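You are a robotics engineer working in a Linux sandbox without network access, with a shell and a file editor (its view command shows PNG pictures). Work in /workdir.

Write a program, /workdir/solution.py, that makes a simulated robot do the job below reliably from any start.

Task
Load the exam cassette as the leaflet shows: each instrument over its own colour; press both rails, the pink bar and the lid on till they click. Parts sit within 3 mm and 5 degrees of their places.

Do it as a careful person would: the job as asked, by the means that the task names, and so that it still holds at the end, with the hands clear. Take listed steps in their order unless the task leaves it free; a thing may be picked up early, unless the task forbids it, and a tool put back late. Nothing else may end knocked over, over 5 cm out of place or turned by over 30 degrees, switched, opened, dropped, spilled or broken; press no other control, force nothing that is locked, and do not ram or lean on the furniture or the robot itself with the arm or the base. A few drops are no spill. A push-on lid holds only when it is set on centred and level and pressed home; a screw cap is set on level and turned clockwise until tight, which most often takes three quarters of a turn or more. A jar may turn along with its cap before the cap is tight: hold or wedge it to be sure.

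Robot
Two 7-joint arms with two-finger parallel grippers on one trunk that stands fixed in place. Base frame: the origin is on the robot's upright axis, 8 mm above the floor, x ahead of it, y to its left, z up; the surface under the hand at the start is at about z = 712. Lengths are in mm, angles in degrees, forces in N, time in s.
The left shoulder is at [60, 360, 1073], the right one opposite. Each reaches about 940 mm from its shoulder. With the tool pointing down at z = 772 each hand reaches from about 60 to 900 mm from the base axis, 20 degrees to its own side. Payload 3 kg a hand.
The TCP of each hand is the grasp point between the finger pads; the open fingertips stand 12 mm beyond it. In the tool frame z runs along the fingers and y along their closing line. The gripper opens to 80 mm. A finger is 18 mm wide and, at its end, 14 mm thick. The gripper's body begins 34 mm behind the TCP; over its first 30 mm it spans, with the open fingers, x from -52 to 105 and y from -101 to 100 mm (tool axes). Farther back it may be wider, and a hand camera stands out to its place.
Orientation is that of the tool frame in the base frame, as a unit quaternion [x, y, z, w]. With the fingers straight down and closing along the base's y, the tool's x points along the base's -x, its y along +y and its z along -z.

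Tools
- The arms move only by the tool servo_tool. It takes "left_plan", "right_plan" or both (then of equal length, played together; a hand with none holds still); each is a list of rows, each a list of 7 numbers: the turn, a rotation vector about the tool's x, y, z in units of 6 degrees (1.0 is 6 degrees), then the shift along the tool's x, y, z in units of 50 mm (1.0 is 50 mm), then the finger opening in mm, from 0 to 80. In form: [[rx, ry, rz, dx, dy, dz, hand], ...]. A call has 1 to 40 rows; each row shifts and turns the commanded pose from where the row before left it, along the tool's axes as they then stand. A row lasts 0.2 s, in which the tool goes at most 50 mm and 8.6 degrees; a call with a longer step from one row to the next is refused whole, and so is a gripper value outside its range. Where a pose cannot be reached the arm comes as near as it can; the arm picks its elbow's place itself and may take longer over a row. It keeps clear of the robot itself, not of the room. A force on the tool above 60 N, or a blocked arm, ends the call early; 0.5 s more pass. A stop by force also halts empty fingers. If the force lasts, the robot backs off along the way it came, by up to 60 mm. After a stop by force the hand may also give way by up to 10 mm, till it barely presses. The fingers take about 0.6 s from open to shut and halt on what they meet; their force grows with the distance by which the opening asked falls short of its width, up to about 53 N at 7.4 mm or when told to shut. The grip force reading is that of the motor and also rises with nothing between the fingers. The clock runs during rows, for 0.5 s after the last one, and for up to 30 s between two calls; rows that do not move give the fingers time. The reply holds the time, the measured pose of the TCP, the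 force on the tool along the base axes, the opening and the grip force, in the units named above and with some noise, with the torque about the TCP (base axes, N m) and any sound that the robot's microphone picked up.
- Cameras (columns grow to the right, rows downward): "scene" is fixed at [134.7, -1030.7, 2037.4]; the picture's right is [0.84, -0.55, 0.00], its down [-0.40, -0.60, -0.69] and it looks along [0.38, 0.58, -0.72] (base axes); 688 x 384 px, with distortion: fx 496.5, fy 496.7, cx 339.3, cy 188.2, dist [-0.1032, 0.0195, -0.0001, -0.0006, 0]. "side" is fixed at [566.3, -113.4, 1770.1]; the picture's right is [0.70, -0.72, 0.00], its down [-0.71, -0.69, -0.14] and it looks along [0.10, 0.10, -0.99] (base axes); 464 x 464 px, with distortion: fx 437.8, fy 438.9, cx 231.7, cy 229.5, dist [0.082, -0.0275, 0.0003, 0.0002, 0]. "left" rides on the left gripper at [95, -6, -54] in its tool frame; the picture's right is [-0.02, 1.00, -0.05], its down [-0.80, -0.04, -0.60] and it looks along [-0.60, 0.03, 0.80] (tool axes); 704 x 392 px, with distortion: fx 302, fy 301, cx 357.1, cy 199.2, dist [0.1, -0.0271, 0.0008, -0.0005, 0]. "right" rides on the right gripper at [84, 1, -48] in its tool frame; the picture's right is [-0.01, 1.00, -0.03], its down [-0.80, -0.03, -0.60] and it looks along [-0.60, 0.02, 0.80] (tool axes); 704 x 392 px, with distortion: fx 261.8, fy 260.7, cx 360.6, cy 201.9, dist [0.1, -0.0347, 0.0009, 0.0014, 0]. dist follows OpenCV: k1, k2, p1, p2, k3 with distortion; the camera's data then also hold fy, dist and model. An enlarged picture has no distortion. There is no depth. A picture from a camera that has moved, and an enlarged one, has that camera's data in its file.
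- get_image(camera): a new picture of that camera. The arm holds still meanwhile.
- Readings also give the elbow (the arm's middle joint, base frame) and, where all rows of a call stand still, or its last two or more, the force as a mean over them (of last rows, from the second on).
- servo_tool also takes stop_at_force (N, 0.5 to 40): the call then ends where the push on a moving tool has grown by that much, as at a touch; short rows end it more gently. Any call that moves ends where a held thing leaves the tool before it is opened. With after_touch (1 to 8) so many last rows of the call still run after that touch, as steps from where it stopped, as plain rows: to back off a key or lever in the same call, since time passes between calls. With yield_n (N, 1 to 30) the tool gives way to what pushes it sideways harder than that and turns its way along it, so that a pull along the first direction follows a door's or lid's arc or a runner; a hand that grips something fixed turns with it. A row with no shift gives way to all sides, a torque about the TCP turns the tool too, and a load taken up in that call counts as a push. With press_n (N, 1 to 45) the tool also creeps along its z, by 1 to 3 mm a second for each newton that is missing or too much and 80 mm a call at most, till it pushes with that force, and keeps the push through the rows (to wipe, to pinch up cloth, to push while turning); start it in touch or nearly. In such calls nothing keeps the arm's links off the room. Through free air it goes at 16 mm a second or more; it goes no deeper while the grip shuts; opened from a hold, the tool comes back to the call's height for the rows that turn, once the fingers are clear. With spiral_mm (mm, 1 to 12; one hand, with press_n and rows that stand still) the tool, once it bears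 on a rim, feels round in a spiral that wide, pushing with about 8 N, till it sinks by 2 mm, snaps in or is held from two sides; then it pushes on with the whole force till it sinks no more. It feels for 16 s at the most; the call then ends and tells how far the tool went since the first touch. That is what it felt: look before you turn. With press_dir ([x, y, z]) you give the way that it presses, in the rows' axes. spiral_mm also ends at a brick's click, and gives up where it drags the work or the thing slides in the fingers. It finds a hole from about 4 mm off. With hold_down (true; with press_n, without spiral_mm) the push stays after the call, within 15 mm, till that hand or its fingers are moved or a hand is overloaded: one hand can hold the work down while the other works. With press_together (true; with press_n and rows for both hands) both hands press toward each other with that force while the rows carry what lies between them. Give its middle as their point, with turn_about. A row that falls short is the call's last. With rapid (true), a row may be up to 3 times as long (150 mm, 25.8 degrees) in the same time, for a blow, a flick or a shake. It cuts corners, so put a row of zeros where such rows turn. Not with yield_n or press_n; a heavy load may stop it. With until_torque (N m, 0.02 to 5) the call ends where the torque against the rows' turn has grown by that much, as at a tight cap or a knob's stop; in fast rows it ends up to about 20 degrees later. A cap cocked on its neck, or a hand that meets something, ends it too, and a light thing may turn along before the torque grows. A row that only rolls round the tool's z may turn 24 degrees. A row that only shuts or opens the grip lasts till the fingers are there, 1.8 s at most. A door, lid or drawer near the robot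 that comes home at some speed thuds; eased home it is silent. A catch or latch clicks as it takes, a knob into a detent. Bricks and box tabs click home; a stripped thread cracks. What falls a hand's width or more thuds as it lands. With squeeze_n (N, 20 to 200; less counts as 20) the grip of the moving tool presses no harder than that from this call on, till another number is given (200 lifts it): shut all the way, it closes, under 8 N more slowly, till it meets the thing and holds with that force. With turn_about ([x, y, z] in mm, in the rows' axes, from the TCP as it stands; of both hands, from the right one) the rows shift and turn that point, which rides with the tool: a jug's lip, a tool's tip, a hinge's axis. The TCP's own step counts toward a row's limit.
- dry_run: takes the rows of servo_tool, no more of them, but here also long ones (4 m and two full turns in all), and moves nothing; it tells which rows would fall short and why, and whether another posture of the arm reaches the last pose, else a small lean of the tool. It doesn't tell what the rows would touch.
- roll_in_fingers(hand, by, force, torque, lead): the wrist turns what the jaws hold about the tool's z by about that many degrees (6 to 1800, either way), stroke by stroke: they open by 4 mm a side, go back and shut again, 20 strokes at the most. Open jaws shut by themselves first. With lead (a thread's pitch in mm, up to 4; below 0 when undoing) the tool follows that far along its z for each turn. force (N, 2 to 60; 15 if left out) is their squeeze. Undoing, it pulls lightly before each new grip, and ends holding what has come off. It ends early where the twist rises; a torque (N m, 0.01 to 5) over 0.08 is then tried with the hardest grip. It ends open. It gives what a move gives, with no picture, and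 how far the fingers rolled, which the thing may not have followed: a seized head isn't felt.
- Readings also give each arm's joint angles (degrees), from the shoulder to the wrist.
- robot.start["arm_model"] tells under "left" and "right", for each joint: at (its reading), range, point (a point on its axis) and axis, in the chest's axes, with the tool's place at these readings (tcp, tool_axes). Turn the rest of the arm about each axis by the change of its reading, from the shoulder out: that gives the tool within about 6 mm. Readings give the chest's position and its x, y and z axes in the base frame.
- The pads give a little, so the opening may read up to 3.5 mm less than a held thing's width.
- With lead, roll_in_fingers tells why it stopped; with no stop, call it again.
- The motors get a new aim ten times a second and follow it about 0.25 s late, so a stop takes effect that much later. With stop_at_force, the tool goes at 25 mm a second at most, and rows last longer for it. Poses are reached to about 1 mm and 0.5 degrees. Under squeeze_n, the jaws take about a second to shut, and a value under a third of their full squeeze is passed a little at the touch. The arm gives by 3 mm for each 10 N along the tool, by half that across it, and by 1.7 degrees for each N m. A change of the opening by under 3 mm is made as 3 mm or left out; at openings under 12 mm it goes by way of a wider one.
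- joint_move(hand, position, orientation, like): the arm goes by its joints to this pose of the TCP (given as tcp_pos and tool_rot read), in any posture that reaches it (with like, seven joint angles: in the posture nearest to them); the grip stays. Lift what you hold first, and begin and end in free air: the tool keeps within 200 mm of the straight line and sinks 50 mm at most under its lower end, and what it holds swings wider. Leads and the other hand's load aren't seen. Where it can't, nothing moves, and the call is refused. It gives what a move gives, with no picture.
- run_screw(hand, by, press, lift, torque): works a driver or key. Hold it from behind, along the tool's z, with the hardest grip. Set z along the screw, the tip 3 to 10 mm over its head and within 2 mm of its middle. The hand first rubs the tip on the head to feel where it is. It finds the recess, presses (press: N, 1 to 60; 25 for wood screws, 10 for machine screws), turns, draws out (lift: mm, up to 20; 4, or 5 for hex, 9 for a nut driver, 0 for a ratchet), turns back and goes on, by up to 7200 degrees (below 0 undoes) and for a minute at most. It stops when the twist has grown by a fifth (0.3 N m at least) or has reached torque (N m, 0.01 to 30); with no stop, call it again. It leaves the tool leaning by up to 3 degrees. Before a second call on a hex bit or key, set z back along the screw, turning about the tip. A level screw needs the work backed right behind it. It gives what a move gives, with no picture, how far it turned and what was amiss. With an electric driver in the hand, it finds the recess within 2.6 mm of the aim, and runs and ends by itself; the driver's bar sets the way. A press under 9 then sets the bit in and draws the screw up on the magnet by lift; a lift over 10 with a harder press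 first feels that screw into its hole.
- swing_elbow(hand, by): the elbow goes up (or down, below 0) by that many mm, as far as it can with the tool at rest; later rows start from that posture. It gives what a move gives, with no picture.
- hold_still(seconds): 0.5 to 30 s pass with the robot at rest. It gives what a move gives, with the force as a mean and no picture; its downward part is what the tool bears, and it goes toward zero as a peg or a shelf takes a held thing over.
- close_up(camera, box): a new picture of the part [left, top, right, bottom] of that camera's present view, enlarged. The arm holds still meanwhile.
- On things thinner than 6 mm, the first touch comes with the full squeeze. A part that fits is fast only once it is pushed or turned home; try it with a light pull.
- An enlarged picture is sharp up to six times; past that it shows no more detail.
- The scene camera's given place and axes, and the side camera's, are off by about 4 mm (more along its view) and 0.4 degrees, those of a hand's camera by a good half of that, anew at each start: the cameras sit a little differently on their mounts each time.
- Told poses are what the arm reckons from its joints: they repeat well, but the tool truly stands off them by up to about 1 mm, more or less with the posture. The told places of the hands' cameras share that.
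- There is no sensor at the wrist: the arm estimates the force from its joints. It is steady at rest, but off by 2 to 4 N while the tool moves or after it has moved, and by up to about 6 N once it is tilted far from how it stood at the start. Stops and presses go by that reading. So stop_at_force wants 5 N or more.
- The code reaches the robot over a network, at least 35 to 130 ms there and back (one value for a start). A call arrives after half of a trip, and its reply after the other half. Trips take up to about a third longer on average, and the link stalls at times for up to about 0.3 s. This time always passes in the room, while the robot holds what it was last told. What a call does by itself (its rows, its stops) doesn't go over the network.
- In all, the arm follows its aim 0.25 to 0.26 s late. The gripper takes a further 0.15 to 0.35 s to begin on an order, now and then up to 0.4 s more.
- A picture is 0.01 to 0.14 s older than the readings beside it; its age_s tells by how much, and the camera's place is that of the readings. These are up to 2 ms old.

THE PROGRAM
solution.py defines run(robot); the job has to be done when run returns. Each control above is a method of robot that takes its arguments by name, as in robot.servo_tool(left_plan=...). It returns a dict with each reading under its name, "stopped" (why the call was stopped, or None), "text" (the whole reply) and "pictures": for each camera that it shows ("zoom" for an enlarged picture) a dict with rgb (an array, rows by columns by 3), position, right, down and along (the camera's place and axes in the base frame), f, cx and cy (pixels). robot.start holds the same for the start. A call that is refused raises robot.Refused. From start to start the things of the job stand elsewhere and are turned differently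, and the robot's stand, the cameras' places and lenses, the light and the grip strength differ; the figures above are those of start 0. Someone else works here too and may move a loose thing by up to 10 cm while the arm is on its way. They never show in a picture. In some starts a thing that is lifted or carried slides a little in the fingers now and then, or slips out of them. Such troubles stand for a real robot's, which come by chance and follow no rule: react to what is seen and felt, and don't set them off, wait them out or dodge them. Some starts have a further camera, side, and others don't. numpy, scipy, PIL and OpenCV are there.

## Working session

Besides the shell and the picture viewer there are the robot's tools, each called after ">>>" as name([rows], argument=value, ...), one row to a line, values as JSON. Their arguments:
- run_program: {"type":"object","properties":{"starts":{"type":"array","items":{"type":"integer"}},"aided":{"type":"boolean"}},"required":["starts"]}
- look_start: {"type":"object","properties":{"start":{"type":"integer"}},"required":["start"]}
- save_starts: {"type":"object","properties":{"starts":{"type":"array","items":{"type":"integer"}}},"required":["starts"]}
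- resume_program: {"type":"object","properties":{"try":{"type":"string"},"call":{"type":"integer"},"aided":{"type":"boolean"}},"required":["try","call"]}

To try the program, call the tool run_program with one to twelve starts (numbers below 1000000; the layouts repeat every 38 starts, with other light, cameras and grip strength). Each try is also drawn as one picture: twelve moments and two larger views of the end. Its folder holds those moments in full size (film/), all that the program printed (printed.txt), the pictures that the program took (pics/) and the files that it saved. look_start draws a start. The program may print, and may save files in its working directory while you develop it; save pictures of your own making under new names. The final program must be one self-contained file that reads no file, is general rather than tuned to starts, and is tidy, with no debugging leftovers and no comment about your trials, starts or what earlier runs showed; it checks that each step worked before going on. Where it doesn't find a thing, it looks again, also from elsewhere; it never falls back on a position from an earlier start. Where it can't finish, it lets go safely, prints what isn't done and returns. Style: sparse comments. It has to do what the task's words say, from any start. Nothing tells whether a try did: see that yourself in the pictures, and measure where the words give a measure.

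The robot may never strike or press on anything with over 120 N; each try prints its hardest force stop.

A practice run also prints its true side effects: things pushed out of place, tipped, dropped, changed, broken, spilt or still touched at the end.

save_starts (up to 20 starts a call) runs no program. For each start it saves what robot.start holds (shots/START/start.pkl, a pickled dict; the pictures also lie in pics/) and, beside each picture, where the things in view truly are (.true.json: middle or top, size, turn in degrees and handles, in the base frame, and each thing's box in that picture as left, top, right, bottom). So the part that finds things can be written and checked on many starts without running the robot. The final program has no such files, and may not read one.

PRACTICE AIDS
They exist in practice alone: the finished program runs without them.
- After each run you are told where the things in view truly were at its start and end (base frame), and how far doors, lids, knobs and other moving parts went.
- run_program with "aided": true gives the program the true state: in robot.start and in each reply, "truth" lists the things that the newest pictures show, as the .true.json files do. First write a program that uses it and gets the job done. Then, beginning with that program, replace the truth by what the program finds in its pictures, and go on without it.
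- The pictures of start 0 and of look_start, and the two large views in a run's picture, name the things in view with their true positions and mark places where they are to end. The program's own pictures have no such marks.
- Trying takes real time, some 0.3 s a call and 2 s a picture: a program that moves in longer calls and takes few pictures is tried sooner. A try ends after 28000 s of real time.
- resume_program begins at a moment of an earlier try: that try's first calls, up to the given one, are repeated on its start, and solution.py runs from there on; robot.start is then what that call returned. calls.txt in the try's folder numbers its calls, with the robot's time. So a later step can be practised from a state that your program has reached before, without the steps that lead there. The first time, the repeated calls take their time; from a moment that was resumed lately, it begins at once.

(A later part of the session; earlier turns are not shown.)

```bash
cd /workdir; cat src/g_job.py
```

```text
# ---------------------------------------------------------------- knowing where things are

FREE, PLANAR, IN_HAND = (9, 9, 9, 15, 8, 8), (9, 9, 0.01, 0.01, 0.01, 5), (6, 0.5, 3, 1, 6, 0.7)
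SLIDES = grid((0, 4), (0, 10, -10, 22, -22), (0, 8, -8))


class Bench:
    """The two arms, and what their cameras have shown of the kit."""

    def __init__(self, robot):
        self.arms = [Arm(robot, "right"), Arm(robot, "left")]
        self.busy, self.cassette, self.home, self.parts = None, None, None, []
        self.floor = 800

    def other(self, arm):
        return self.arms[arm is self.arms[0]]

    def go(self, arm, pose):
        if self.busy is not arm:
            self.other(arm).park(self.floor)
            self.busy = arm
        if arm.wound_up and not arm.load:
            arm.park(self.floor)
        arm.travel(pose, self.floor)

    def look(self, targets, distance, yaws):
        """One view of each target, all taken by the arm and from the side that suit best."""
        options = []
        for arm, yaw in itertools.product(self.arms, yaws):
            strains, poses = zip(*[arm.view_pose(target, distance, yaw, self.floor) for target in targets])
            change = abs(arm.twist(arm.pose)[1] - arm.twist(poses[0])[1]) / 200 + (arm is not self.busy)
            options.append((max(strains) + change + norm(targets[0] - arm.shoulder) / 150, arm, poses))
        strain, arm, poses = min(options, key=first)
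        views = []
        for pose in poses if strain < np.inf else ():
            arm.opening = 80
            self.go(arm, pose)
            views.append(arm.shoot())
        return views

    def loose(self, but=None):
        return [part for part in self.parts if part.pose is not None and part.seat is None and part is not but]

    def covers(self, but=None):
        return [(self.cassette.blocks, self.cassette.pose)] + [
            (part.blocks, self.cassette.pose * part.seat) for part in self.cassette.contents if part is not but]

    def obstacles(self, but=None):
        combs = grid((-48, -37, 37, 48), range(-16, 17, 4), [6]) * self.cassette.scale
        racks = [part.origin(combs) for part in self.parts if not part.clicks and part.origin is not None]
        return np.vstack([self.cassette.rim(), self.cassette.filling(), *racks, *[part.pose(part.hull) for part in self.loose(but)]])

    def calibrate(self, arm, rough):
        """Measures the cassette from four sides, together with how the arm's camera really sits."""
        views, seen = [], []
        strip = rough.pose(grid((-115, 115), (-65, 65), (-10, 20)))
        for yaw, distance, lean in ((-60, 190, 0), (0, 260, 22), (60, 190, 0), (0, 170, 0)):
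            yaw += heading(arm.outward(rough.pose.p) if yaw else rough.pose.y)
            self.go(arm, arm.view_pose(rough.pose.p, distance, yaw, self.floor, lean)[1])
            views.append(arm.shoot(strip))
            seen.append(spot_strip(views[-1], rough.pose.p, 180))
        orders = [tuple(found.order) for found in seen[::-1] if found]
        sightings = [(view, found) for view, found in zip(views, seen)
                     if found and tuple(found.order) == max(orders, key=orders.count)]
        if len(sightings) < 2:
            return None
        middle, _ = crossing([view for view, _ in sightings], [found.pose(Z * FLOOR) for _, found in sightings])
        view, found = sightings[-1]
        start = Pose(middle - Z * FLOOR, found.pose.R)
        size = found.scale * norm(middle - view.pose.p) / norm(found.pose(Z * FLOOR) - view.pose.p)
        fingers = arm.shoot(arm.pose(grid((-12, 12), (-62, 62), (-12, 16))))
        fingers.tool = None

        def unpack(x):
            arm.camera.fix[:] = x[5:]
            return start.nudged([*x[:3], 0, 0, x[3]]), size * (1 + x[4] / 100)

        def misses(x):
            pose, scale = unpack(x)
            return np.concatenate([all_misses(matches, pose, scale / cassette.scale), all_misses([pads] * 3, arm.pose)])

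        x = np.zeros(11)
        for window in (7, 5, 5, 3, 2, 1, 0.7):
            cassette = Cassette(*unpack(x), found.order)
            matches = match_all(cassette, cassette.pose, views, window)
            pads = Match(fingers, finger_pads(arm.gap), arm.pose, window)
            x = solve(misses, x, vec(10, 10, 15, 3, 4, 2.5, 2.5, 4, 0.25, 0.25, 0.25), window * 0.6)
        cassette = Cassette(*unpack(x), found.order)
        if agreement(matches, cassette.pose) > 0.75:
            return cassette
        arm.camera.fix[:] = 0
        return None

    def find_cassette(self):
        waiting = list(self.arms)
        for x, y in ((620, -130), (620, 130), (560, -330), (560, 330), (480, -60), (620, -130), (620, 130)):
            scout = self.arms[y > 0]
            self.go(scout, Pose((x, y, 1020), aim(0)))
            found = spot_strip(scout.shoot(), vec(x + 150, y, 725), 400)
            while found and waiting:
                self.floor = found.pose.p[2] + 70
                found = self.calibrate(waiting[0], found)
                if found:
                    waiting.pop(0)
                    self.adopt(found)
            if not waiting:
                return
        raise Stuck("the cassette is not to be seen")

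    def adopt(self, cassette):
        known = self.cassette
        if known and norm(known.pose.p - cassette.pose.p) < 4:
            pose = level((known.pose.p + cassette.pose.p) / 2, heading(known.pose.x + cassette.pose.x))
            cassette = Cassette(pose, (known.scale + cassette.scale) / 2, cassette.order)
            self.home = None
        self.cassette, self.home = cassette, self.home or cassette.pose
        self.floor = self.home.p[2] + RIM + 12

    def sweep(self, turned=0):
        """Views of the whole board."""
        stations = [(-260, -10), (-260, -150), (0, -150), (0, 0), (260, -150), (260, 20)]
        return [view for x, y in stations for view in self.look([self.home((x, y, 0))], 280, [heading(self.home.y) + turned])]

    def sightings(self, part, views):
        """The likeliest places of the part in the views, the best first."""
        height = self.home.p[2] + (part.stand if part.clicks else 12)
        found = []
        for view in views:
            eye, ray = view.pose.p, view.pose.z
            for score, pose in spot(view, part, eye + ray * (height - eye[2]) / ray[2], 280):
                place = self.home.local(pose.p)
                printed = (abs(self.cassette.pose.local(pose.p)[:2]) < (100, 70)).all()
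                on_lid = any(isinstance(lid, Lid) and norm(lid.pose.p - pose.p) < 130 for lid in self.loose(part))
                along_rack = isinstance(part, Instrument) and abs(pose.x @ self.home.x) > 0.95
                doubt = 0.6 * printed + 0.4 * on_lid + 0.3 * along_rack
                if abs(place[0]) < 520 and -300 < place[1] < 170:
                    found.append((doubt - score * (-unit(pose.p - eye)[2]) ** 0.5, pose))
        places = []
        for _, pose in sorted(found, key=first):
            if all((abs(other.local(pose.p)) > np.maximum(0.6 * part.half, 18)).any() for other in places):
                places.append(pose)
        return places

    def track_cassette(self, views, covers=(), poses=None):
        pose, share = fit(self.cassette, poses or [self.cassette.pose], views, PLANAR, covers)
        if share > 0.48:
            self.cassette.pose = pose
        return share > 0.48

    def check_cassette(self):
        cassette = self.cassette
        for distance, turned in ((210, 0), (330, 0), (330, 45), (330, -45)):
            for view in self.look([cassette.pose.p], distance, [heading(self.home.y) + turned]):
                if self.track_cassette([view]):
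                    return
                rail = Rail(cassette.scale)
                streaks = spot(view, rail, cassette.pose.p + Z * (12 if cassette.contents else FLOOR), 260)
                poses = [level((*(pose * seat.inv()).p[:2], cassette.pose.p[2]), heading(pose.x * (pose.x @ cassette.pose.x)))
                         for _, pose in streaks for seat in rail.seats]
                strip = spot_strip(view, cassette.pose.p, 260)
                if self.track_cassette([view], poses=[strip.pose] + poses if strip else poses):
                    return
        raise Stuck("the cassette is not to be seen")

    def inspect(self, part, guess, again=True):
        """Measures the part from two sides, if it lies near guess."""
        sides = [guess.p + flat(axes(guess.x, Z)[:, 1]) * part.distance * s for s in (-0.28, 0.28)]
        views = self.look(sides, part.distance, (heading(guess.x), heading(-guess.x)))
        if not views:
            return False
        if norm(guess.p - self.cassette.pose.p) < 110:
            self.track_cassette(views, [(part.blocks, guess)])
            railed = isinstance(part, Instrument) and len(self.cassette.contents) >= 2
            pose = railed and part.bedded(views, self.cassette.pose * part.seats[0])
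            if pose:
                self.note(part, pose)
                return True
        taken = [self.cassette.pose(other.seat.p) for other in self.cassette.contents if other is not part]
        starts = itertools.chain([guess], guesses(part, views, guess.p, part.half.max() + 110))
        starts = (pose for pose in starts if all(norm(pose.p - place) > 10 for place in taken))
        pose, share = fit(part, itertools.islice(starts, 30), views, FREE, self.covers(part))
        if share > 0.45 and isinstance(part, Rail):
            pose, share = fit(part, [self.best_notch(part, pose, views)], views, FREE, self.covers(part), windows=(1.5, 0.8))
        if share < 0.6 or not self.could_lie(part, pose):
            return False
        self.note(part, pose)
        if again and (norm(pose.p - guess.p) > 35 or abs(pose.x @ guess.x) < 0.9):
            return self.inspect(part, part.pose, False)
        for other in self.loose(part):
            if norm(other.pose.p - pose.p) < part.half[0] + 15:
                beside, share = fit(other, [other.pose], views, FREE, [*self.covers(), (part.blocks, pose)])
                if share > 0.7 and norm(beside.p - other.pose.p) < 8:
                    self.note(other, beside)
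        return True

    def best_notch(self, rail, pose, views):
        """A rail's teeth also fit whole notches off; gives the shifted pose that the views bear out best."""
        def support(pose):
            matches = match_all(rail, pose, views, 1, self.covers(rail))
            return hit_count(matches, pose) - 0.45 * edge_count(matches)

        shifted = [pose + pose.x * PITCH * rail.scale * notches for notches in range(-6, 7)]
        return max((pose for pose in shifted if self.could_lie(rail, pose)), key=support, default=pose)

    def could_lie(self, part, pose):
        """Rules out the print on the cassette's floor, and poses that pass through its walls."""
        points = self.cassette.pose.local(part.spine(pose)) / part.scale
        past_wall, height = (abs(points[:, :2]) - (105, 91)).max(1), points[:, 2]
        pierces = past_wall.min() < -4 and past_wall.max() > 4 and height[abs(past_wall).argmin()] < RIM - 4
        return not pierces and (FLOOR + 3 if np.median(past_wall) < -8 else -9) < height.mean() < 70

    def note(self, part, pose):
        for twin in self.loose(part):
            if twin.name == part.name and norm(twin.pose.p - pose.p) < 16:
                twin.pose = None if part.pose is None or norm(part.pose.p - pose.p) < 16 else part.pose
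        part.pose = part.settled(pose)
        if part.origin is None or norm(pose.p - part.origin.p) < 8:
            part.origin = Pose(pose.p, axes(flat(part.pose.x), Z))
        under = self.cassette.pose
        if isinstance(part, Lid) and abs(under.local(pose.p) - part.seats[0].p)[2] < 3.5 and pose.z[2] > 0.9996:
            self.cassette.pose = level((*pose.p[:2], under.p[2]), heading(pose.y * (pose.y @ under.x)))

    def locate(self, part):
        if part.pose is not None and self.inspect(part, part.pose):
            return
        for turned in (0, 50, -50):
            if any(self.inspect(part, guess) for guess in self.sightings(part, self.sweep(turned))[:4]):
                return
        raise Stuck(f"the {part.name} is not to be seen")

    def check_hold(self, arm, views, give=IN_HAND):
        """Measures how the load sits in the fingers."""
        part = arm.load
        if isinstance(part, Instrument):
            shift, clearness = part.slide(views, arm.pose * arm.hold)
            shift *= clearness > 0.07
            arm.hold += arm.hold.x * shift
            return abs(shift) <= 3.5
        starts = (arm.pose.nudged([x, 0, z, 0, pitch, 0]) * arm.hold for z, pitch, x in SLIDES)
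        fewest = max(20, 0.8 * edge_count(match_all(part, arm.pose * arm.hold, views, 1)))
        pose, share = fit(part, starts, views, give, enough=part.plain, windows=(4, 2.5, 1.5, 1, 0.8), fewest=fewest)
        if share > 0.5:
            arm.hold = arm.pose.inv() * pose
        return share > 0.5


# ---------------------------------------------------------------- the job

class Job(Bench):
    PULL = 130

    def survey(self):
        self.find_cassette()
        scale, order = self.cassette.scale, list(self.cassette.order)
        self.work = self.front = self.home * Pose(-Y * self.PULL * scale)
        instruments = [Instrument(scale, colour, SLOTS[order.index(i)]) for i, colour in enumerate(COLOURS)]
        self.parts = [Rail(scale), Rail(scale), *instruments, Bar(scale), Lid(scale)]
        views = self.sweep()
        for part in self.parts[::-1]:
            twins = sum(other.name == part.name for other in self.loose())
            for pose in self.sightings(part, views)[twins:twins + 1]:
                part.pose = pose if part.clicks or pose.x @ self.home.y > 0 else pose * HALF_TURN

    def free_seats(self, part):
        taken = [other.seat.p for other in self.cassette.contents]
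        return [seat * way for seat in part.seats for way in part.turns if all(norm(seat.p - p) > 1 for p in taken)]

    def goals(self, part, cassette):
        return [cassette * seat + Z * part.drop for seat in self.free_seats(part)]

    def clears_board(self, tool):
        return tool(HAND_CORNERS)[:, 2].min() > self.home.p[2] + 5

    def plan(self, part, pose, goals):
        """The best way to bring the part from pose to one of the goals: (cost, goal's index, arm, tool pose, width)."""
        obstacles = self.obstacles(part)
        obstacles = obstacles[np.argsort(norm(obstacles - pose.p))[:3000]]
        onward, holds = (self.best_goal, part.holds) if is_upright(pose) else (self.best_goal_passed, (72, 94))
        best = (np.inf, None, None, None, None)
        for cost, tool, width in part.grasps(pose, holds):
            if cost >= best[0]:
                break
            if not self.clears_board(tool):
                continue
            cost += 4 * max(0, -clearance(tool, obstacles, width + 5))
            for arm in self.arms:
                taking = cost + arm.strain(tool) + 0.4 * (arm is not self.busy)
< truncated lines 288-396 >
...Pose((60, 0, -110)), 25)
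            raise Mishap(f"the other hand missed the {part.name}")
        taker.carry(part, giver.pose * giver.hold)
        giver.fingers(45)
        giver.move(giver.pose * Pose(-Z * 35))
        giver.move(giver.pose * Pose((60, 0, -90)), 25)
        return taker

    def take(self, part, goals):
        """Picks the part up for one of the goals, if it can; gives the arm that holds it and the goal's index."""
        _, index, arm, tool, width = self.plan(part, part.pose, goals)
        if arm:
            self.pick(part, arm, tool, width)
            arm = arm if is_upright(part.pose) else self.hand_over(arm)
        return arm, index

    def set_aside(self, part):
        spots = self.spots(part)
        if part.pose.z[2] < -0.7:
            spots = [spot * Pose(Z * (part.half[1] - part.stand), turn(X * roll)) for spot in spots for roll in (90, -90)]
        arm, index = self.take(part, spots)
        if not arm:
            raise Stuck(f"the {part.name} is out of reach")
        self.put_down(arm, spots[index])

    def hover(self, arm, seat, height):
        self.go(arm, self.cassette.pose * seat * arm.hold.inv() + Z * height)
        return self.measure(arm, seat)

    def measure(self, arm, seat, points=None):
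        """Measures the load and its seat, and gives the tool pose that joins them."""
        view = arm.shoot(points)
        goal = self.cassette.pose * seat + Z * arm.load.drop
        if not self.check_hold(arm, [view]) or clearance(goal * arm.hold.inv(), self.cassette.rim()) < -2:
            raise Mishap(f"the {arm.load.name} sits badly in the fingers")
        if not isinstance(arm.load, Lid) and not self.track_cassette([view], [(arm.load.blocks, arm.pose * arm.hold)]):
            raise Mishap("the cassette is no longer where it was")
        return self.cassette.pose * seat * arm.hold.inv()

    def lay_in(self, arm, seat):
        """Lowers an instrument over its notches as far as there is room for the fingers."""
        part = arm.load
        tool = self.hover(arm, seat, 40)
        around = np.vstack([self.cassette.rim(), self.cassette.filling()])
        height = next((h for h in range(34, 0, -1) if clearance(tool + Z * (h - 1), around, arm.gap + 4) < 0.8), 1)
        arm.feel(tool + Z * height)
        height = (arm.pose.p - tool.p)[2] + 1.5 if arm.stopped else height
        tool = self.measure(arm, seat, (self.cassette.pose * seat)(grid((-55, 55), (-45, 45), (0, height))))
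        arm.settle(tool + Z * height, 0.15)
        self.let_go(arm, 4)
        part.pose = self.cassette.pose * seat

    def set_on(self, arm, seat):
        """Sets a part on its seat, with no more of a push than the grip can bear."""
        part = arm.load
        entry = max(RIM * part.scale - seat.p[2] + part.stand, 0) + 4
        for aside in (0 * X, 0 * X, X, -X, 0.8 * Y, -0.8 * Y):
            tool = self.hover(arm, seat, entry + 8) + self.cassette.pose.R @ aside
            arm.settle(tool + Z * entry)
            if entry > 25 and arm.feel(tool + Z * 11) < 2:
                arm.settle(tool + Z * 11)
            if not arm.stopped and arm.feel(tool + Z * -3, 2) < 7:
                if not arm.clicked:
                    arm.press(12)
                arm.press(2)
                arm.move(arm.pose + Z * 0.8)
                self.let_go(arm, 10)
                part.clicked, part.pressed = arm.clicked, False
                return
        raise Mishap(f"the {part.name} does not go on")

    def touch(self, part, face, opening):
        """Sets the fingertips on face, a pose on top of the part; gives the arm and whether they got there."""
        face = level(part.pose(Z * part.half[2]), heading(part.pose.x)) * face
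        options = []
        for arm, yaw, lean in itertools.product(self.arms, (0, 180), (0, 0.1, 0.2)):
            tool = Pose(face.p, aim(heading(face.x) + yaw, arm.outward(face.p) * lean - face.z)) * Pose(-Z * TIP)
            strain = arm.strain(tool) if clearance(tool, self.cassette.rim()) > 3 else np.inf
            options.append((strain + 20 * lean + (arm is not self.busy), arm, tool))
        strain, arm, tool = min(options, key=first)
        if strain == np.inf:
            raise Mishap(f"the {part.name} is out of reach")
        arm.opening, arm.clicked = opening, False
        self.go(arm, tool + Z * 20)
        return arm, arm.feel(tool + Z * -5, 2) < 9

    def press_home(self, part):
        """Presses on the part with the shut fingers until it clicks."""
        arm, there = self.touch(part, Pose(), 0)
        if there:
            for force in (12, 22, 32, 39, 45, 53):
                if not arm.clicked:
                    arm.press(force)
            arm.press(2)
        self.withdraw(arm)
        part.clicked, part.pressed = arm.clicked, True

    def shove(self, part, distance):
        """Slides an instrument along its notches under the fingertips."""
        arm, there = self.touch(part, level(X * -distance / 2, 90), 28)
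        if there:
            arm.follow([arm.pose] * 2 + arm.path(arm.pose, arm.pose + part.pose.x * distance, 1), press_n=4)
        self.withdraw(arm)

    def tumble(self, part, way):
        """Rolls an instrument onto its next facet, toward its y or -y, with the edge of the fingertips."""
        toward_wall = part.outermost and way * part.seat.p[0] < 0
        side, start, lean, across = (-way, 2.2, 24, 4.5) if toward_wall else (way, -1.5, 14, 8)
        arm, there = self.touch(part, Pose(Y * way * start, turn(X * side * lean)) * level(Y * side * 9, 90), 28)
        if there:
            arm.move(arm.pose + part.pose.y * way * across + Z * -3.1, 1)
        self.withdraw(arm)

    def seat_under(self, part):
        """The free seat on which the part lies, if there is one."""
        pose = self.cassette.pose.inv() * part.pose
        return next((seat for seat in self.free_seats(part) if norm(flat(pose.p - seat.p)) < 2.8 and pose.p[2] - seat.p[2] < 4.5
                     and pose.x @ seat.x > 0.9975 and pose.z[2] > 0.99), None)

    def install(self, part):
        """Takes the part one step toward its seat; tells whether it is seen to be there."""
        self.locate(part)
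        seat = self.seat_under(part)
        if seat and part.clicked == part.clicks:
            part.seat = seat
            self.cassette.contents.append(part)
            return True
        if seat and not part.pressed:
            self.press_home(part)
            return False
        if isinstance(part, Lid) and not seat:
            if self.is_covered():
                self.set_aside(part)
                return False
            self.draw_cassette(self.front)
        self.make_room(part)
        arm, index = self.take(part, self.goals(part, self.cassette.pose))
        if not arm:
            self.set_aside(part)
            return False
        if isinstance(part, Lid):
            self.floor = self.home.p[2] + RIM + 37
        (self.set_on if part.clicks else self.lay_in)(arm, self.free_seats(part)[index])
        return False

    def rolls(self, instruments):
        """How far the loaded instruments have rolled, going by their working ends as seen from two sides."""
        middle = np.mean([part.pose(part.end[1]) for part in instruments], 0)
        views = []
        for aside in (-100, 100):
            self.look([middle + self.cassette.pose.x * aside], 160, [heading(self.cassette.pose.y)])
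            views.append([self.busy.shoot(part.pose(grid((56, 89), (-13, 13), [0]))) for part in instruments])
        found = [part.roll(pair, part.pose) for part, pair in zip(instruments, zip(*views))]
        return [roll if clearness > 0.5 and abs(roll) > 20 else 0 for roll, clearness in found]

    def straighten(self, instruments):
        """Nudges one instrument that has rolled or slid in its notches; tells whether there was one."""
        for part, roll in zip(instruments, self.rolls(instruments)):
            back = part.pose.local(self.cassette.pose(part.seat.p))[0]
            if roll and part.tumbles < 4:
                part.tumbles += 1
                self.tumble(part, np.sign(roll))
                return True
            if abs(back) > 1.8 and part.shoves < 4:
                part.shoves += 1
                self.shove(part, back + np.sign(back) * (0.5 + 0.4 * part.shoves))
                return True
        return False

    def review(self, x):
        """Looks the instruments round x over: strays go off the list, and those that lie askew are put right."""
        cassette = self.cassette
        while True:
            views = self.look([cassette.pose((x + s, 0, 17)) for s in (-25, 25)], 180, [heading(cassette.pose.y)])
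            if not self.track_cassette(views):
                raise Mishap("the cassette is no longer where it was")
            instruments = [part for part in cassette.contents if not part.clicks and part.seat.p[0] * x > 0]
            for part in instruments[:]:
                part.pose = part.bedded(views, cassette.pose * part.seat)
                if not part.pose:
                    part.pose, part.seat = cassette.pose * part.seat, None
                    cassette.contents.remove(part)
                    instruments.remove(part)
            if not (instruments and self.straighten(instruments)):
                return True

    def fetch_cassette(self):
        """Draws the cassette to the front of the board, where the fingers can come straight down into it."""
        self.check_cassette()
        cassette = self.cassette
        if norm(cassette.pose.p - self.work.p) < 10 and cassette.pose.x @ self.work.x > 0.997:
            return True
        way = [cassette.pose + (self.work.p - cassette.pose.p) * t for t in (0.25, 0.5, 0.75)] + [self.work]
        for part in self.loose():
            points = part.pose(part.hull)
            place = cassette.pose.local(part.pose.p)
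            ahead = (abs(place[:2]) > vec(107, 93) * part.scale).any() and place @ cassette.pose.local(self.work.p) > 0
            if ahead and any((abs(pose.local(points)[:, :2] + (0, 10)) < vec(114, 108) * part.scale).all(1).any() for pose in way):
                self.locate(part)
                self.set_aside(part)
                return False
        grips = [Pose(vec(0, -91.6, RIM - 3) * cassette.scale, way.R @ FACING_DOWN) for way in Part.turns]
        strain, arm, grip = min([(arm.strain(cassette.pose * grip) + arm.strain(self.work * grip) + (arm is not self.busy),
                                  arm, grip) for arm in self.arms for grip in grips], key=first)
        if strain == np.inf:
            raise Stuck("the cassette is out of reach")
        arm.opening = 16
        self.go(arm, cassette.pose * grip + Z * 30)
        if self.track_cassette([arm.shoot()]) and arm.feel(cassette.pose * grip) < 4:
            arm.fingers(0)
            if 1 < arm.gap < 6:
                arm.follow(arm.path(arm.pose, self.work * cassette.pose.inv() * arm.pose, 5), stop_at_force=20)
                cassette.pose = level((*(arm.pose * grip.inv()).p[:2], cassette.pose.p[2]), heading(self.work.x))
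            arm.fingers(16)
        self.withdraw(arm)
        return False

    def draw_cassette(self, place):
        self.work = place
        self.until_done(self.fetch_cassette)

    def make_room(self, part):
        """Draws the cassette away from a part that has fallen right beside it."""
        place = self.cassette.pose.local(part.pose.p)
        gaps = abs(place[:2]) - vec(107, 93) * part.scale
        if 0 < gaps.max() < 22 and place[2] < 15:
            self.draw_cassette(self.cassette.pose * Pose(np.sign(place) * (X, Y)[gaps.argmax()] * (gaps.max() - 34)))

    def is_covered(self):
        lid = self.parts[-1]
        return lid.pose is not None and norm(flat(lid.pose.p - self.cassette.pose.p)) < 200

    def return_cassette(self):
        """Pushes the closed cassette back to where it stood."""
        lid, cassette = self.parts[-1], self.cassette
        distance = -self.home.local(cassette.pose.p)[1]
        if distance < 10:
            return True
        tool = Pose(cassette.pose((0, -96.5 * cassette.scale - 17, 28)), aim(heading(self.home.y)))
        end = tool + self.home.y * (distance + 8)
        arm = min(self.arms, key=lambda arm: arm.strain(end) + (arm is not self.busy))
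        arm.opening = 80
        self.go(arm, tool + Z * 35)
        if arm.feel(tool) < 3:
            arm.follow(arm.path(arm.pose, end, 5), stop_at_force=20)
            lid.pose += self.home.y * (distance - (end.p - arm.pose.p) @ self.home.y)
            arm.move(arm.pose + self.home.y * -12)
        self.withdraw(arm)
        self.locate(lid)
        return False

    def free_hands(self):
        for arm in self.arms:
            with contextlib.suppress(Mishap):
                if arm.load:
                    goals = [*self.spots(arm.load), arm.load.pose]
                    cost, index = self.best_goal(arm, arm.hold, goals)
                    if cost < np.inf:
                        self.put_down(arm, goals[index])
            if arm.load:
                with contextlib.suppress(Mishap):
                    arm.feel(arm.pose + Z * (self.home.p[2] - arm.pose.p[2]))
                    self.let_go(arm, 10)
            self.withdraw(arm)

    def until_done(self, step, *arguments):
        for _ in range(10):
            try:
                if step(*arguments):
                    return
            except Mishap as mishap:
                print(f"Trying again: {mishap}.")
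                self.free_hands()
                if step in (self.install, self.review) and not self.is_covered():
                    self.until_done(self.fetch_cassette)
        raise Stuck("a step kept failing")

    def do(self):
        self.survey()
        self.draw_cassette(self.front)
        rails = self.parts[:2]
        for rail in rails:
            self.locate(rail)
        self.parts[:2] = sorted(rails, key=lambda rail: self.plan(rail, rail.pose, self.goals(rail, self.work))[0])
        for part in self.parts[:-2]:
            self.until_done(self.install, part)
        for x in vec(48, -48) * self.cassette.scale:
            self.until_done(self.review, x)
        for part in self.parts:
            if part.seat is None:
                self.until_done(self.install, part)
        self.until_done(self.return_cassette)


def run(robot):
    job = Job(robot)
    try:
        job.do()
        print("The cassette is loaded and closed.")
    except (Stuck, Mishap, robot.Refused) as reason:
        missing = [part.name for part in job.parts if part.seat is None] if job.parts else ["everything"]
        print(f"Stopped: {reason}. Not done: {', '.join(missing) or 'putting the cassette back'}.")
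        with contextlib.suppress(Mishap):
            job.free_hands()
    for arm in job.arms:
        with contextlib.suppress(Mishap):
            arm.travel(arm.rest, job.floor)
```

```bash
cd /workdir; sed -n 285,400p src/g_job.py
```

```text
            cost += 4 * max(0, -clearance(tool, obstacles, width + 5))
            for arm in self.arms:
                taking = cost + arm.strain(tool) + 0.4 * (arm is not self.busy)
                if taking < best[0]:
                    placing, index = onward(arm, tool.inv() * pose, goals)
                    best = min(best, (taking + placing, index, arm, tool, width), key=first)
        return best

    def best_goal(self, arm, hold, goals):
        """The (cost, index) of the goal that suits this hold best."""
        rim = self.cassette.rim()
        costs = []
        for rank, goal in enumerate(goals):
            tool = goal * hold.inv()
            strain = arm.strain(tool) if self.clears_board(tool) else np.inf
            costs.append(strain + 0.1 * rank if strain < np.inf and clearance(tool, rim) > 3 else np.inf)
        return min(zip(costs, itertools.count()), default=(np.inf, None))

    def best_goal_passed(self, giver, hold, goals):
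        """The same for a load that goes by way of the other hand."""
        (giving, taking), taker = self.passing(giver, hold), self.other(giver)
        cost, index = self.best_goal(taker, taking.inv() * giving * hold, goals)
        return cost + giver.strain(giving) + taker.strain(taking), index

    def spots(self, part):
        """Free places on the board from which one arm can take the part to its seat."""
        scale = self.cassette.scale
        places = [self.home * Pose((x * side * scale, y * scale, part.stand))
                  for y in (-173, -135) for x in (232, 280) for side in (-1, 1)]
        room = abs(part.hull).max(0)[:2] + (5, 22)
        if isinstance(part, (Instrument, Lid)):
            places = [other.origin for other in self.parts if type(other) is type(part) and other.origin is not None]
            room[1] -= 12
        places.sort(key=lambda pose: norm(pose.p - part.pose.p))
        others = np.vstack([other.pose(other.hull) for other in self.loose(part)] + [self.work(self.cassette.hull)])
        rated = [(round(self.plan(part, pose, self.goals(part, self.work))[0] / 2, 0), pose) for pose in places
                 if not (abs(pose.local(others)[:, :2]) < room).all(1).any()]
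        return [pose * way for cost, pose in sorted(rated, key=first) if cost < np.inf for way in part.turns]

    def pick(self, part, arm, tool, width):
        grip = part.pose.inv() * tool
        room = clearance(tool, self.obstacles(part), width + 5)
        arm.opening = width + np.clip(5 + room, 5, part.play)
        self.go(arm, tool + Z * 40)
        pose, share = fit(part, [part.pose], [arm.shoot()], PLANAR, self.covers(), windows=(3, 1.5, 0.8))
        if share < 0.45:
            raise Mishap(f"the {part.name} is no longer where it was")
        tool = pose * grip
        arm.feel(tool + axes(tool.y, Z)[:, 2] * 20)
        short = arm.feel(tool)
        if short > 7:
            raise Mishap(f"something is in the way of the {part.name}")
        if arm.stopped:
            arm.move(arm.pose + Z * 0.7)
        elif abs(short) > 0.6:
            arm.move(tool)
        opening = arm.opening
        arm.fingers(0, part.squeeze)
        if not -2.5 < arm.gap - width < 4:
            arm.fingers(opening)
            raise Mishap(f"the fingers missed the {part.name}")
        arm.carry(part, pose)

    def let_go(self, arm, play):
        part = arm.load
        part.pose = arm.pose * arm.hold
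        arm.fingers(arm.gap + play)
        self.withdraw(arm)

    def withdraw(self, arm):
        arm.move(arm.raised(arm.pose, self.floor), 12)

    def put_down(self, arm, goal):
        self.go(arm, goal * arm.hold.inv() + Z * 25)
        self.check_hold(arm, [arm.shoot()])
        arm.move(goal * arm.hold.inv() + Z * 14)
        arm.feel(goal * arm.hold.inv() + Z * -6, 2)
        self.let_go(arm, arm.load.play)

    def passing(self, giver, hold):
        """Poses of both tools at which the other hand takes the load by its other two faces."""
        near = self.home(-Y * 150)
        middle = vec(near[0] - near[1] * self.home.x[0] / self.home.x[1], 0, self.floor + 62)
        down = unit(-Y * giver.sign - Z)
        top = unit(-Y * giver.sign + Z)
        R = axes(np.cross(top if hold.z[1] > -0.5 else -top, down), down)
        tool = Pose(middle - R @ hold.p, R)
        return tool, self.taking(tool * hold, tool.x, top)

    def taking(self, pose, away, top):
        face = max((pose.z, -pose.z, pose.y, -pose.y), key=lambda normal: normal @ top)
        over = Pose(pose.p, axes(-pose.x * (pose.x @ away), face))
        return over * Pose((48 * self.cassette.scale, 0, TIP - 3.5), FACING_DOWN)

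    def hand_over(self, giver):
        """Gives the load a quarter turn by passing it to the other hand."""
        part, taker = giver.load, self.other(giver)
        self.withdraw(giver)
        self.check_hold(giver, [giver.shoot()], (6, 0.5, 3, 15, 6, 0.7))
        giving, taking = self.passing(giver, giver.hold)
        self.go(giver, giving)
        self.busy, taker.opening = None, 40
        taker.travel(taking * Pose((60, 0, -110)), self.floor)
        taker.move(taking * Pose(-Z * 50), 25)
        self.check_hold(giver, [giver.shoot(), taker.shoot()], (6, 3, 3, 15, 6, 2))
        taking = self.taking(giver.pose * giver.hold, giver.pose.x, -taking.z)
        taker.move(taking * Pose(-Z * 25))
        if taker.feel(taking) < 3:
            taker.fingers(0)
        if not 8 < taker.gap < 2 * part.half[1:].max() + 2:
            taker.fingers(40)
            taker.move(taking * Pose((60, 0, -110)), 25)
            raise Mishap(f"the other hand missed the {part.name}")
        taker.carry(part, giver.pose * giver.hold)
        giver.fingers(45)
        giver.move(giver.pose * Pose(-Z * 35))
```

```bash
cd /workdir; cat src/d_fit.py src/f_find.py
```

```text
# ---------------------------------------------------------------- fitting shapes to pictures

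def line(a, b, outward, count, kind=0):
    """Edge samples between a and b, as rows of point, tangent, outward direction and kind."""
    a, b = vec(*a), vec(*b)
    points = a + (np.arange(count)[:, None] + 0.5) / count * (b - a)
    return np.hstack([points, np.tile([*unit(b - a), *outward, kind], (count, 1))])


def frame(centre, a, b, counts, kind=0, sense=1):
    """Edge samples round a level rectangle with half sides a and b."""
    c, rows = vec(*centre), []
    for s in (-1, 1):
        rows.append(line(c + vec(-0.85 * a, s * b, 0), c + vec(0.85 * a, s * b, 0), Y * s * sense, counts[0], kind))
        rows.append(line(c + vec(s * a, -0.85 * b, 0), c + vec(s * a, 0.85 * b, 0), X * s * sense, counts[1], kind))
    return np.vstack(rows)


def box(low, high):
    """A convex block, as rows (normal, offset) of its faces."""
    return np.column_stack([np.vstack([np.eye(3), -np.eye(3)]), [*high, *-vec(*low)]])


def hidden(blocks, eye, points, beyond=1.0):
    """Which of the sight lines from eye to points pass through a block."""
    result = np.zeros(len(points), bool)
    for block in blocks:
        rate = (points - eye) @ block[:, :3].T
        t = (block[:, 3] - block[:, :3] @ eye) / np.where(abs(rate) < 1e-9, 1e-9, rate)
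        enter = np.where(rate <= -1e-9, t, 0).max(1)
        leave = np.where(rate > -1e-9, t, beyond).min(1)
        result |= enter < np.minimum(leave, beyond) - 1e-4
    return result


def finger(opening):
    """The blocks of the finger on the tool's +y side."""
    y = opening / 2
    taper = [*unit(vec(0, 1, 0.55)), unit(vec(0, 1, 0.55)) @ vec(0, y + 15, -6)]
    return [box((-9, y - 0.7, -7), (9, y + 15, TIP)), np.vstack([box((-11, y + 6, -45), (11, y + 27, -5)), taper])]


def in_sight(view, points, covers=()):
    """Which points the view shows, given the fingers and covers, a list of (blocks, pose)."""
    if view.tool is not None:
        blocks = [block + vec(0, 0, 0, 0.7) for block in finger(view.gap)]
        covers = [*covers, (blocks, view.tool), (blocks, view.tool * HALF_TURN)]
    seen = view.shows(points)
    for blocks, pose in covers:
        seen &= ~hidden(blocks, pose.local(view.pose.p), pose.local(points))
    return seen


class Match:
    """Where one view shows the edges of a shape, sought within window mm of their places."""

    def __init__(self, view, shape, pose, window, covers=(), offset=Pose()):
        pose = pose * offset
        edges = shape.edges(pose.local(view.pose.p), pose.R[2])
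        edges = edges[in_sight(view, pose(edges[:, :3]), covers)]
        self.view, self.points, self.kind = view, offset(edges[:, :3]), edges[:, 9].astype(int)
        places = pose(edges[:, :3])
        uv = view.project(places)
        self.normal = unit(view.project(places + edges[:, 3:6] @ pose.R.T * 0.2) - uv)[:, ::-1] * vec(1, -1)
        outward = view.project(places + edges[:, 6:9] @ pose.R.T * 0.2) - uv
        self.normal *= np.where((outward * self.normal).sum(1) < 0, -1, 1)[:, None]
        self.pixel = view.pose.local(places)[:, 2] / view.lens["f"]
        self.target, self.found = uv, np.zeros(len(uv), bool)
        if len(uv):
            self.search(shape.contrast(view, pose), uv, window)

    def search(self, contrast, uv, window):
        span = np.maximum(window / self.pixel, 3)
        t = np.linspace(-1, 1, 2 * int(np.clip(span.max() * 1.2, 10, 45)) + 1)
        offsets = t * span[:, None]
        normal = self.normal[:, None]
        spots = uv[:, None] + offsets[..., None] * normal
        inner, outer = self.view.sample(spots - 1.5 * normal), self.view.sample(spots + 1.5 * normal)
        strength = contrast(inner, outer, self.kind, window <= 1)
        best = (strength * (1 - 0.4 * t * t)).argmax(1)[:, None]
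        peak = np.take_along_axis(strength, best, 1)
        weight = np.clip(strength - 0.6 * peak, 0, None) * (abs(offsets - np.take_along_axis(offsets, best, 1)) < 4)
        shift = (weight * offsets).sum(1) / (weight.sum(1) + 1e-9)
        self.target = uv + shift[:, None] * self.normal
        self.found = (peak[:, 0] > 0.04) & (abs(t[best[:, 0]]) < 0.99)

    def misses(self, pose, scale=1.0):
        gaps = self.view.project(pose(self.points * scale)) - self.target
        return ((gaps * self.normal).sum(1) * self.pixel)[self.found]


def all_misses(matches, pose, scale=1.0):
    return np.concatenate([match.misses(pose, scale) for match in matches])


def solve(misses, x, give, width):
    """Robust Gauss-Newton steps; give is how far each unknown is expected to be from zero."""
    for _ in range(4):
        r = misses(x)
        J = np.column_stack([(misses(x + step) - r) / 1e-3 for step in np.eye(len(x)) * 1e-3])
        w = 0.5 / (1 + (r / width) ** 2) ** 2
        x = x - np.linalg.solve(J.T @ (J * w[:, None]) + np.diag(give ** -2.0), J.T @ (w * r) + x * give ** -2.0)
    return x


def edge_count(matches):
    return sum(len(match.found) for match in matches)


def hit_count(matches, pose):
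    return sum((abs(match.misses(pose)) < np.maximum(0.5, match.pixel[match.found])).sum() for match in matches)


def agreement(matches, pose, fewest=20):
    """The share of the visible edges that the views show at their places."""
    return hit_count(matches, pose) / max(edge_count(matches), fewest)


def match_all(shape, pose, views, window, covers=()):
    covers = [*covers, *shape.covers(pose)] if hasattr(shape, "covers") else covers
    return [Match(view, member, pose, window, covers, offset) for view in views for member, offset in shape.members]


def fit(shape, poses, views, give, covers=(), enough=0.8, windows=(6, 4, 2.5, 1.5, 0.8), fewest=20):
    """The pose at which the views show the shape best, sought from each of poses, and how well they do."""
    best, most = None, 0
    for pose in poses:
        upright = Pose(pose.p, axes(pose.x, Z))
        roll, x = upright.inv() * pose, np.zeros(6)
        for window in windows:
            matches = match_all(shape, pose, views, window, covers)
            x = solve(lambda v: all_misses(matches, upright.nudged(v) * roll), x, vec(*give), window * 0.6)
            pose = upright.nudged(x) * roll
        share = agreement(matches, pose, fewest)
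        if share > most + 0.02:
            best, most = pose, share
        if most >= enough:
            break
    return best, most


# ---------------------------------------------------------------- searching pictures

CELL = 2


def ground_map(view, centre, reach):
    """The view as seen from straight above, on the level of centre."""
    steps = np.arange(-reach, reach + 1, CELL)
    points = centre + steps[None, :, None] * X + steps[:, None, None] * Y
    seen = in_sight(view, points.reshape(-1, 3)).reshape(len(steps), -1, 1)
    return points, np.where(seen, view.colour_at(points), 1)


def crossing(views, points):
    """The point nearest to the sight lines from the views through the points, and its distance from them."""
    across = [np.eye(3) - np.outer(ray, ray) for ray in unit(np.array(points) - [view.pose.p for view in views])]
    point = np.linalg.lstsq(sum(across), sum(a @ p for a, p in zip(across, points)), rcond=None)[0]
    return point, max(norm(a @ (point - p)) for a, p in zip(across, points))


def spot_strip(view, centre, reach):
    """The empty cassette, if the view shows its row of eight colours."""
    points, rgb = ground_map(view, centre + Z * FLOOR, reach)
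    labels = (unit(rgb) @ unit(PALETTE[:7]).T).argmax(-1)
    blobs = []
    for label in range(6):
        _, _, stats, middles = cv2.connectedComponentsWithStats((labels == label).astype(np.uint8))
        areas = stats[:, cv2.CC_STAT_AREA] * CELL ** 2
        blobs += [points[0, 0] + vec(*middle, 0) * CELL for middle in middles[(areas > 350) & (areas < 1700)]]
    samples = SLOTS[:, None, None] * X + grid((-4, 4), (-20, 0, 20), [FLOOR])
    best, least = None, 0.33
    for (a, b), apart in itertools.product(itertools.permutations(blobs, 2), range(2, 8)):
        scale = norm(b - a) / (SLOTS[apart] - SLOTS[0])
        if b[1] > a[1] or not 0.75 < scale < 1.3:
            continue
        for slot in SLOTS[:8 - apart]:
            pose = level(a - unit(b - a) * slot * scale - Z * FLOOR, heading(b - a))
            colours = view.colour_at(pose(samples * scale))
            costs = norm(colours[:, :, None] * PALETTE.mean() / colours.mean() - PALETTE).mean(1)
            slots, order = linear_sum_assignment(costs)
            if costs[slots, order].mean() < least:
                best, least = Cassette(pose, scale, order), costs[slots, order].mean()
    return best


def spot(view, part, centre, reach, count=3):
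    """Level poses, with scores, at which the view shows a streak of the part's colour and size."""
    points, rgb = ground_map(view, centre, reach)
    like = part.likeness(rgb, shades=part.sure_shades).astype(np.float32)
    _, width, length = np.sort(part.half)
    end, flank = int(length / CELL), int(round((2.2 * width - 2.5) / CELL))
    middle = ((len(like) - 1) / 2,) * 2
    scores, yaws = np.zeros_like(like), np.zeros_like(like)
    for yaw in np.arange(0, 180, 280 / length):
        matrix = cv2.getRotationMatrix2D(middle, yaw, 1)
        turned = cv2.warpAffine(like, matrix, like.shape)
        body, cap = cv2.blur(turned, (2 * end + 1, 3)), cv2.blur(turned, (7, 5))
        beside = (np.roll(body, flank, 0) + np.roll(body, -flank, 0)) / 2
        beyond = np.maximum(np.roll(cap, end + 5, 1), np.roll(cap, -end - 5, 1))
        score = cv2.warpAffine(body - beside - 0.4 * beyond, matrix, like.shape, flags=cv2.WARP_INVERSE_MAP)
        yaws[score > scores] = yaw
        scores = np.maximum(scores, score)
    found = []
    while len(found) < count and scores.max() > 0.12:
        peak = np.unravel_index(scores.argmax(), scores.shape)
        found.append((scores[peak], level(points[peak], yaws[peak] + 90 * (part.half[1] == length))))
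        scores[(abs(level(points[peak], yaws[peak]).local(points)) < (1.3 * length, 16, 1)).all(-1)] = 0
    return found


def guesses(part, views, centre, reach):
    """Rough poses of the part from the streaks that two views have in common."""
    pairs = itertools.product(*[spot(view, part, centre, reach) for view in views])
    for (_, a), (_, b) in sorted(pairs, key=lambda pair: sum(norm(pose.p - centre) / 100 - score for score, pose in pair)):
        b = b * HALF_TURN if a.x @ b.x < 0 else b
        middle, gap = crossing(views, [a.p, b.p])
        if gap < 12 and abs(middle[2] - centre[2]) < 45 and a.x @ b.x > 0.85:
            back, front = (crossing(views, [a(X * x), b(X * x)])[0] for x in (-part.half[0], part.half[0]))
            for roll, along in itertools.product(part.rolls, (a.x + b.x, front - back)):
                yield Pose(middle, axes(along, Z) @ turn(X * roll))
```

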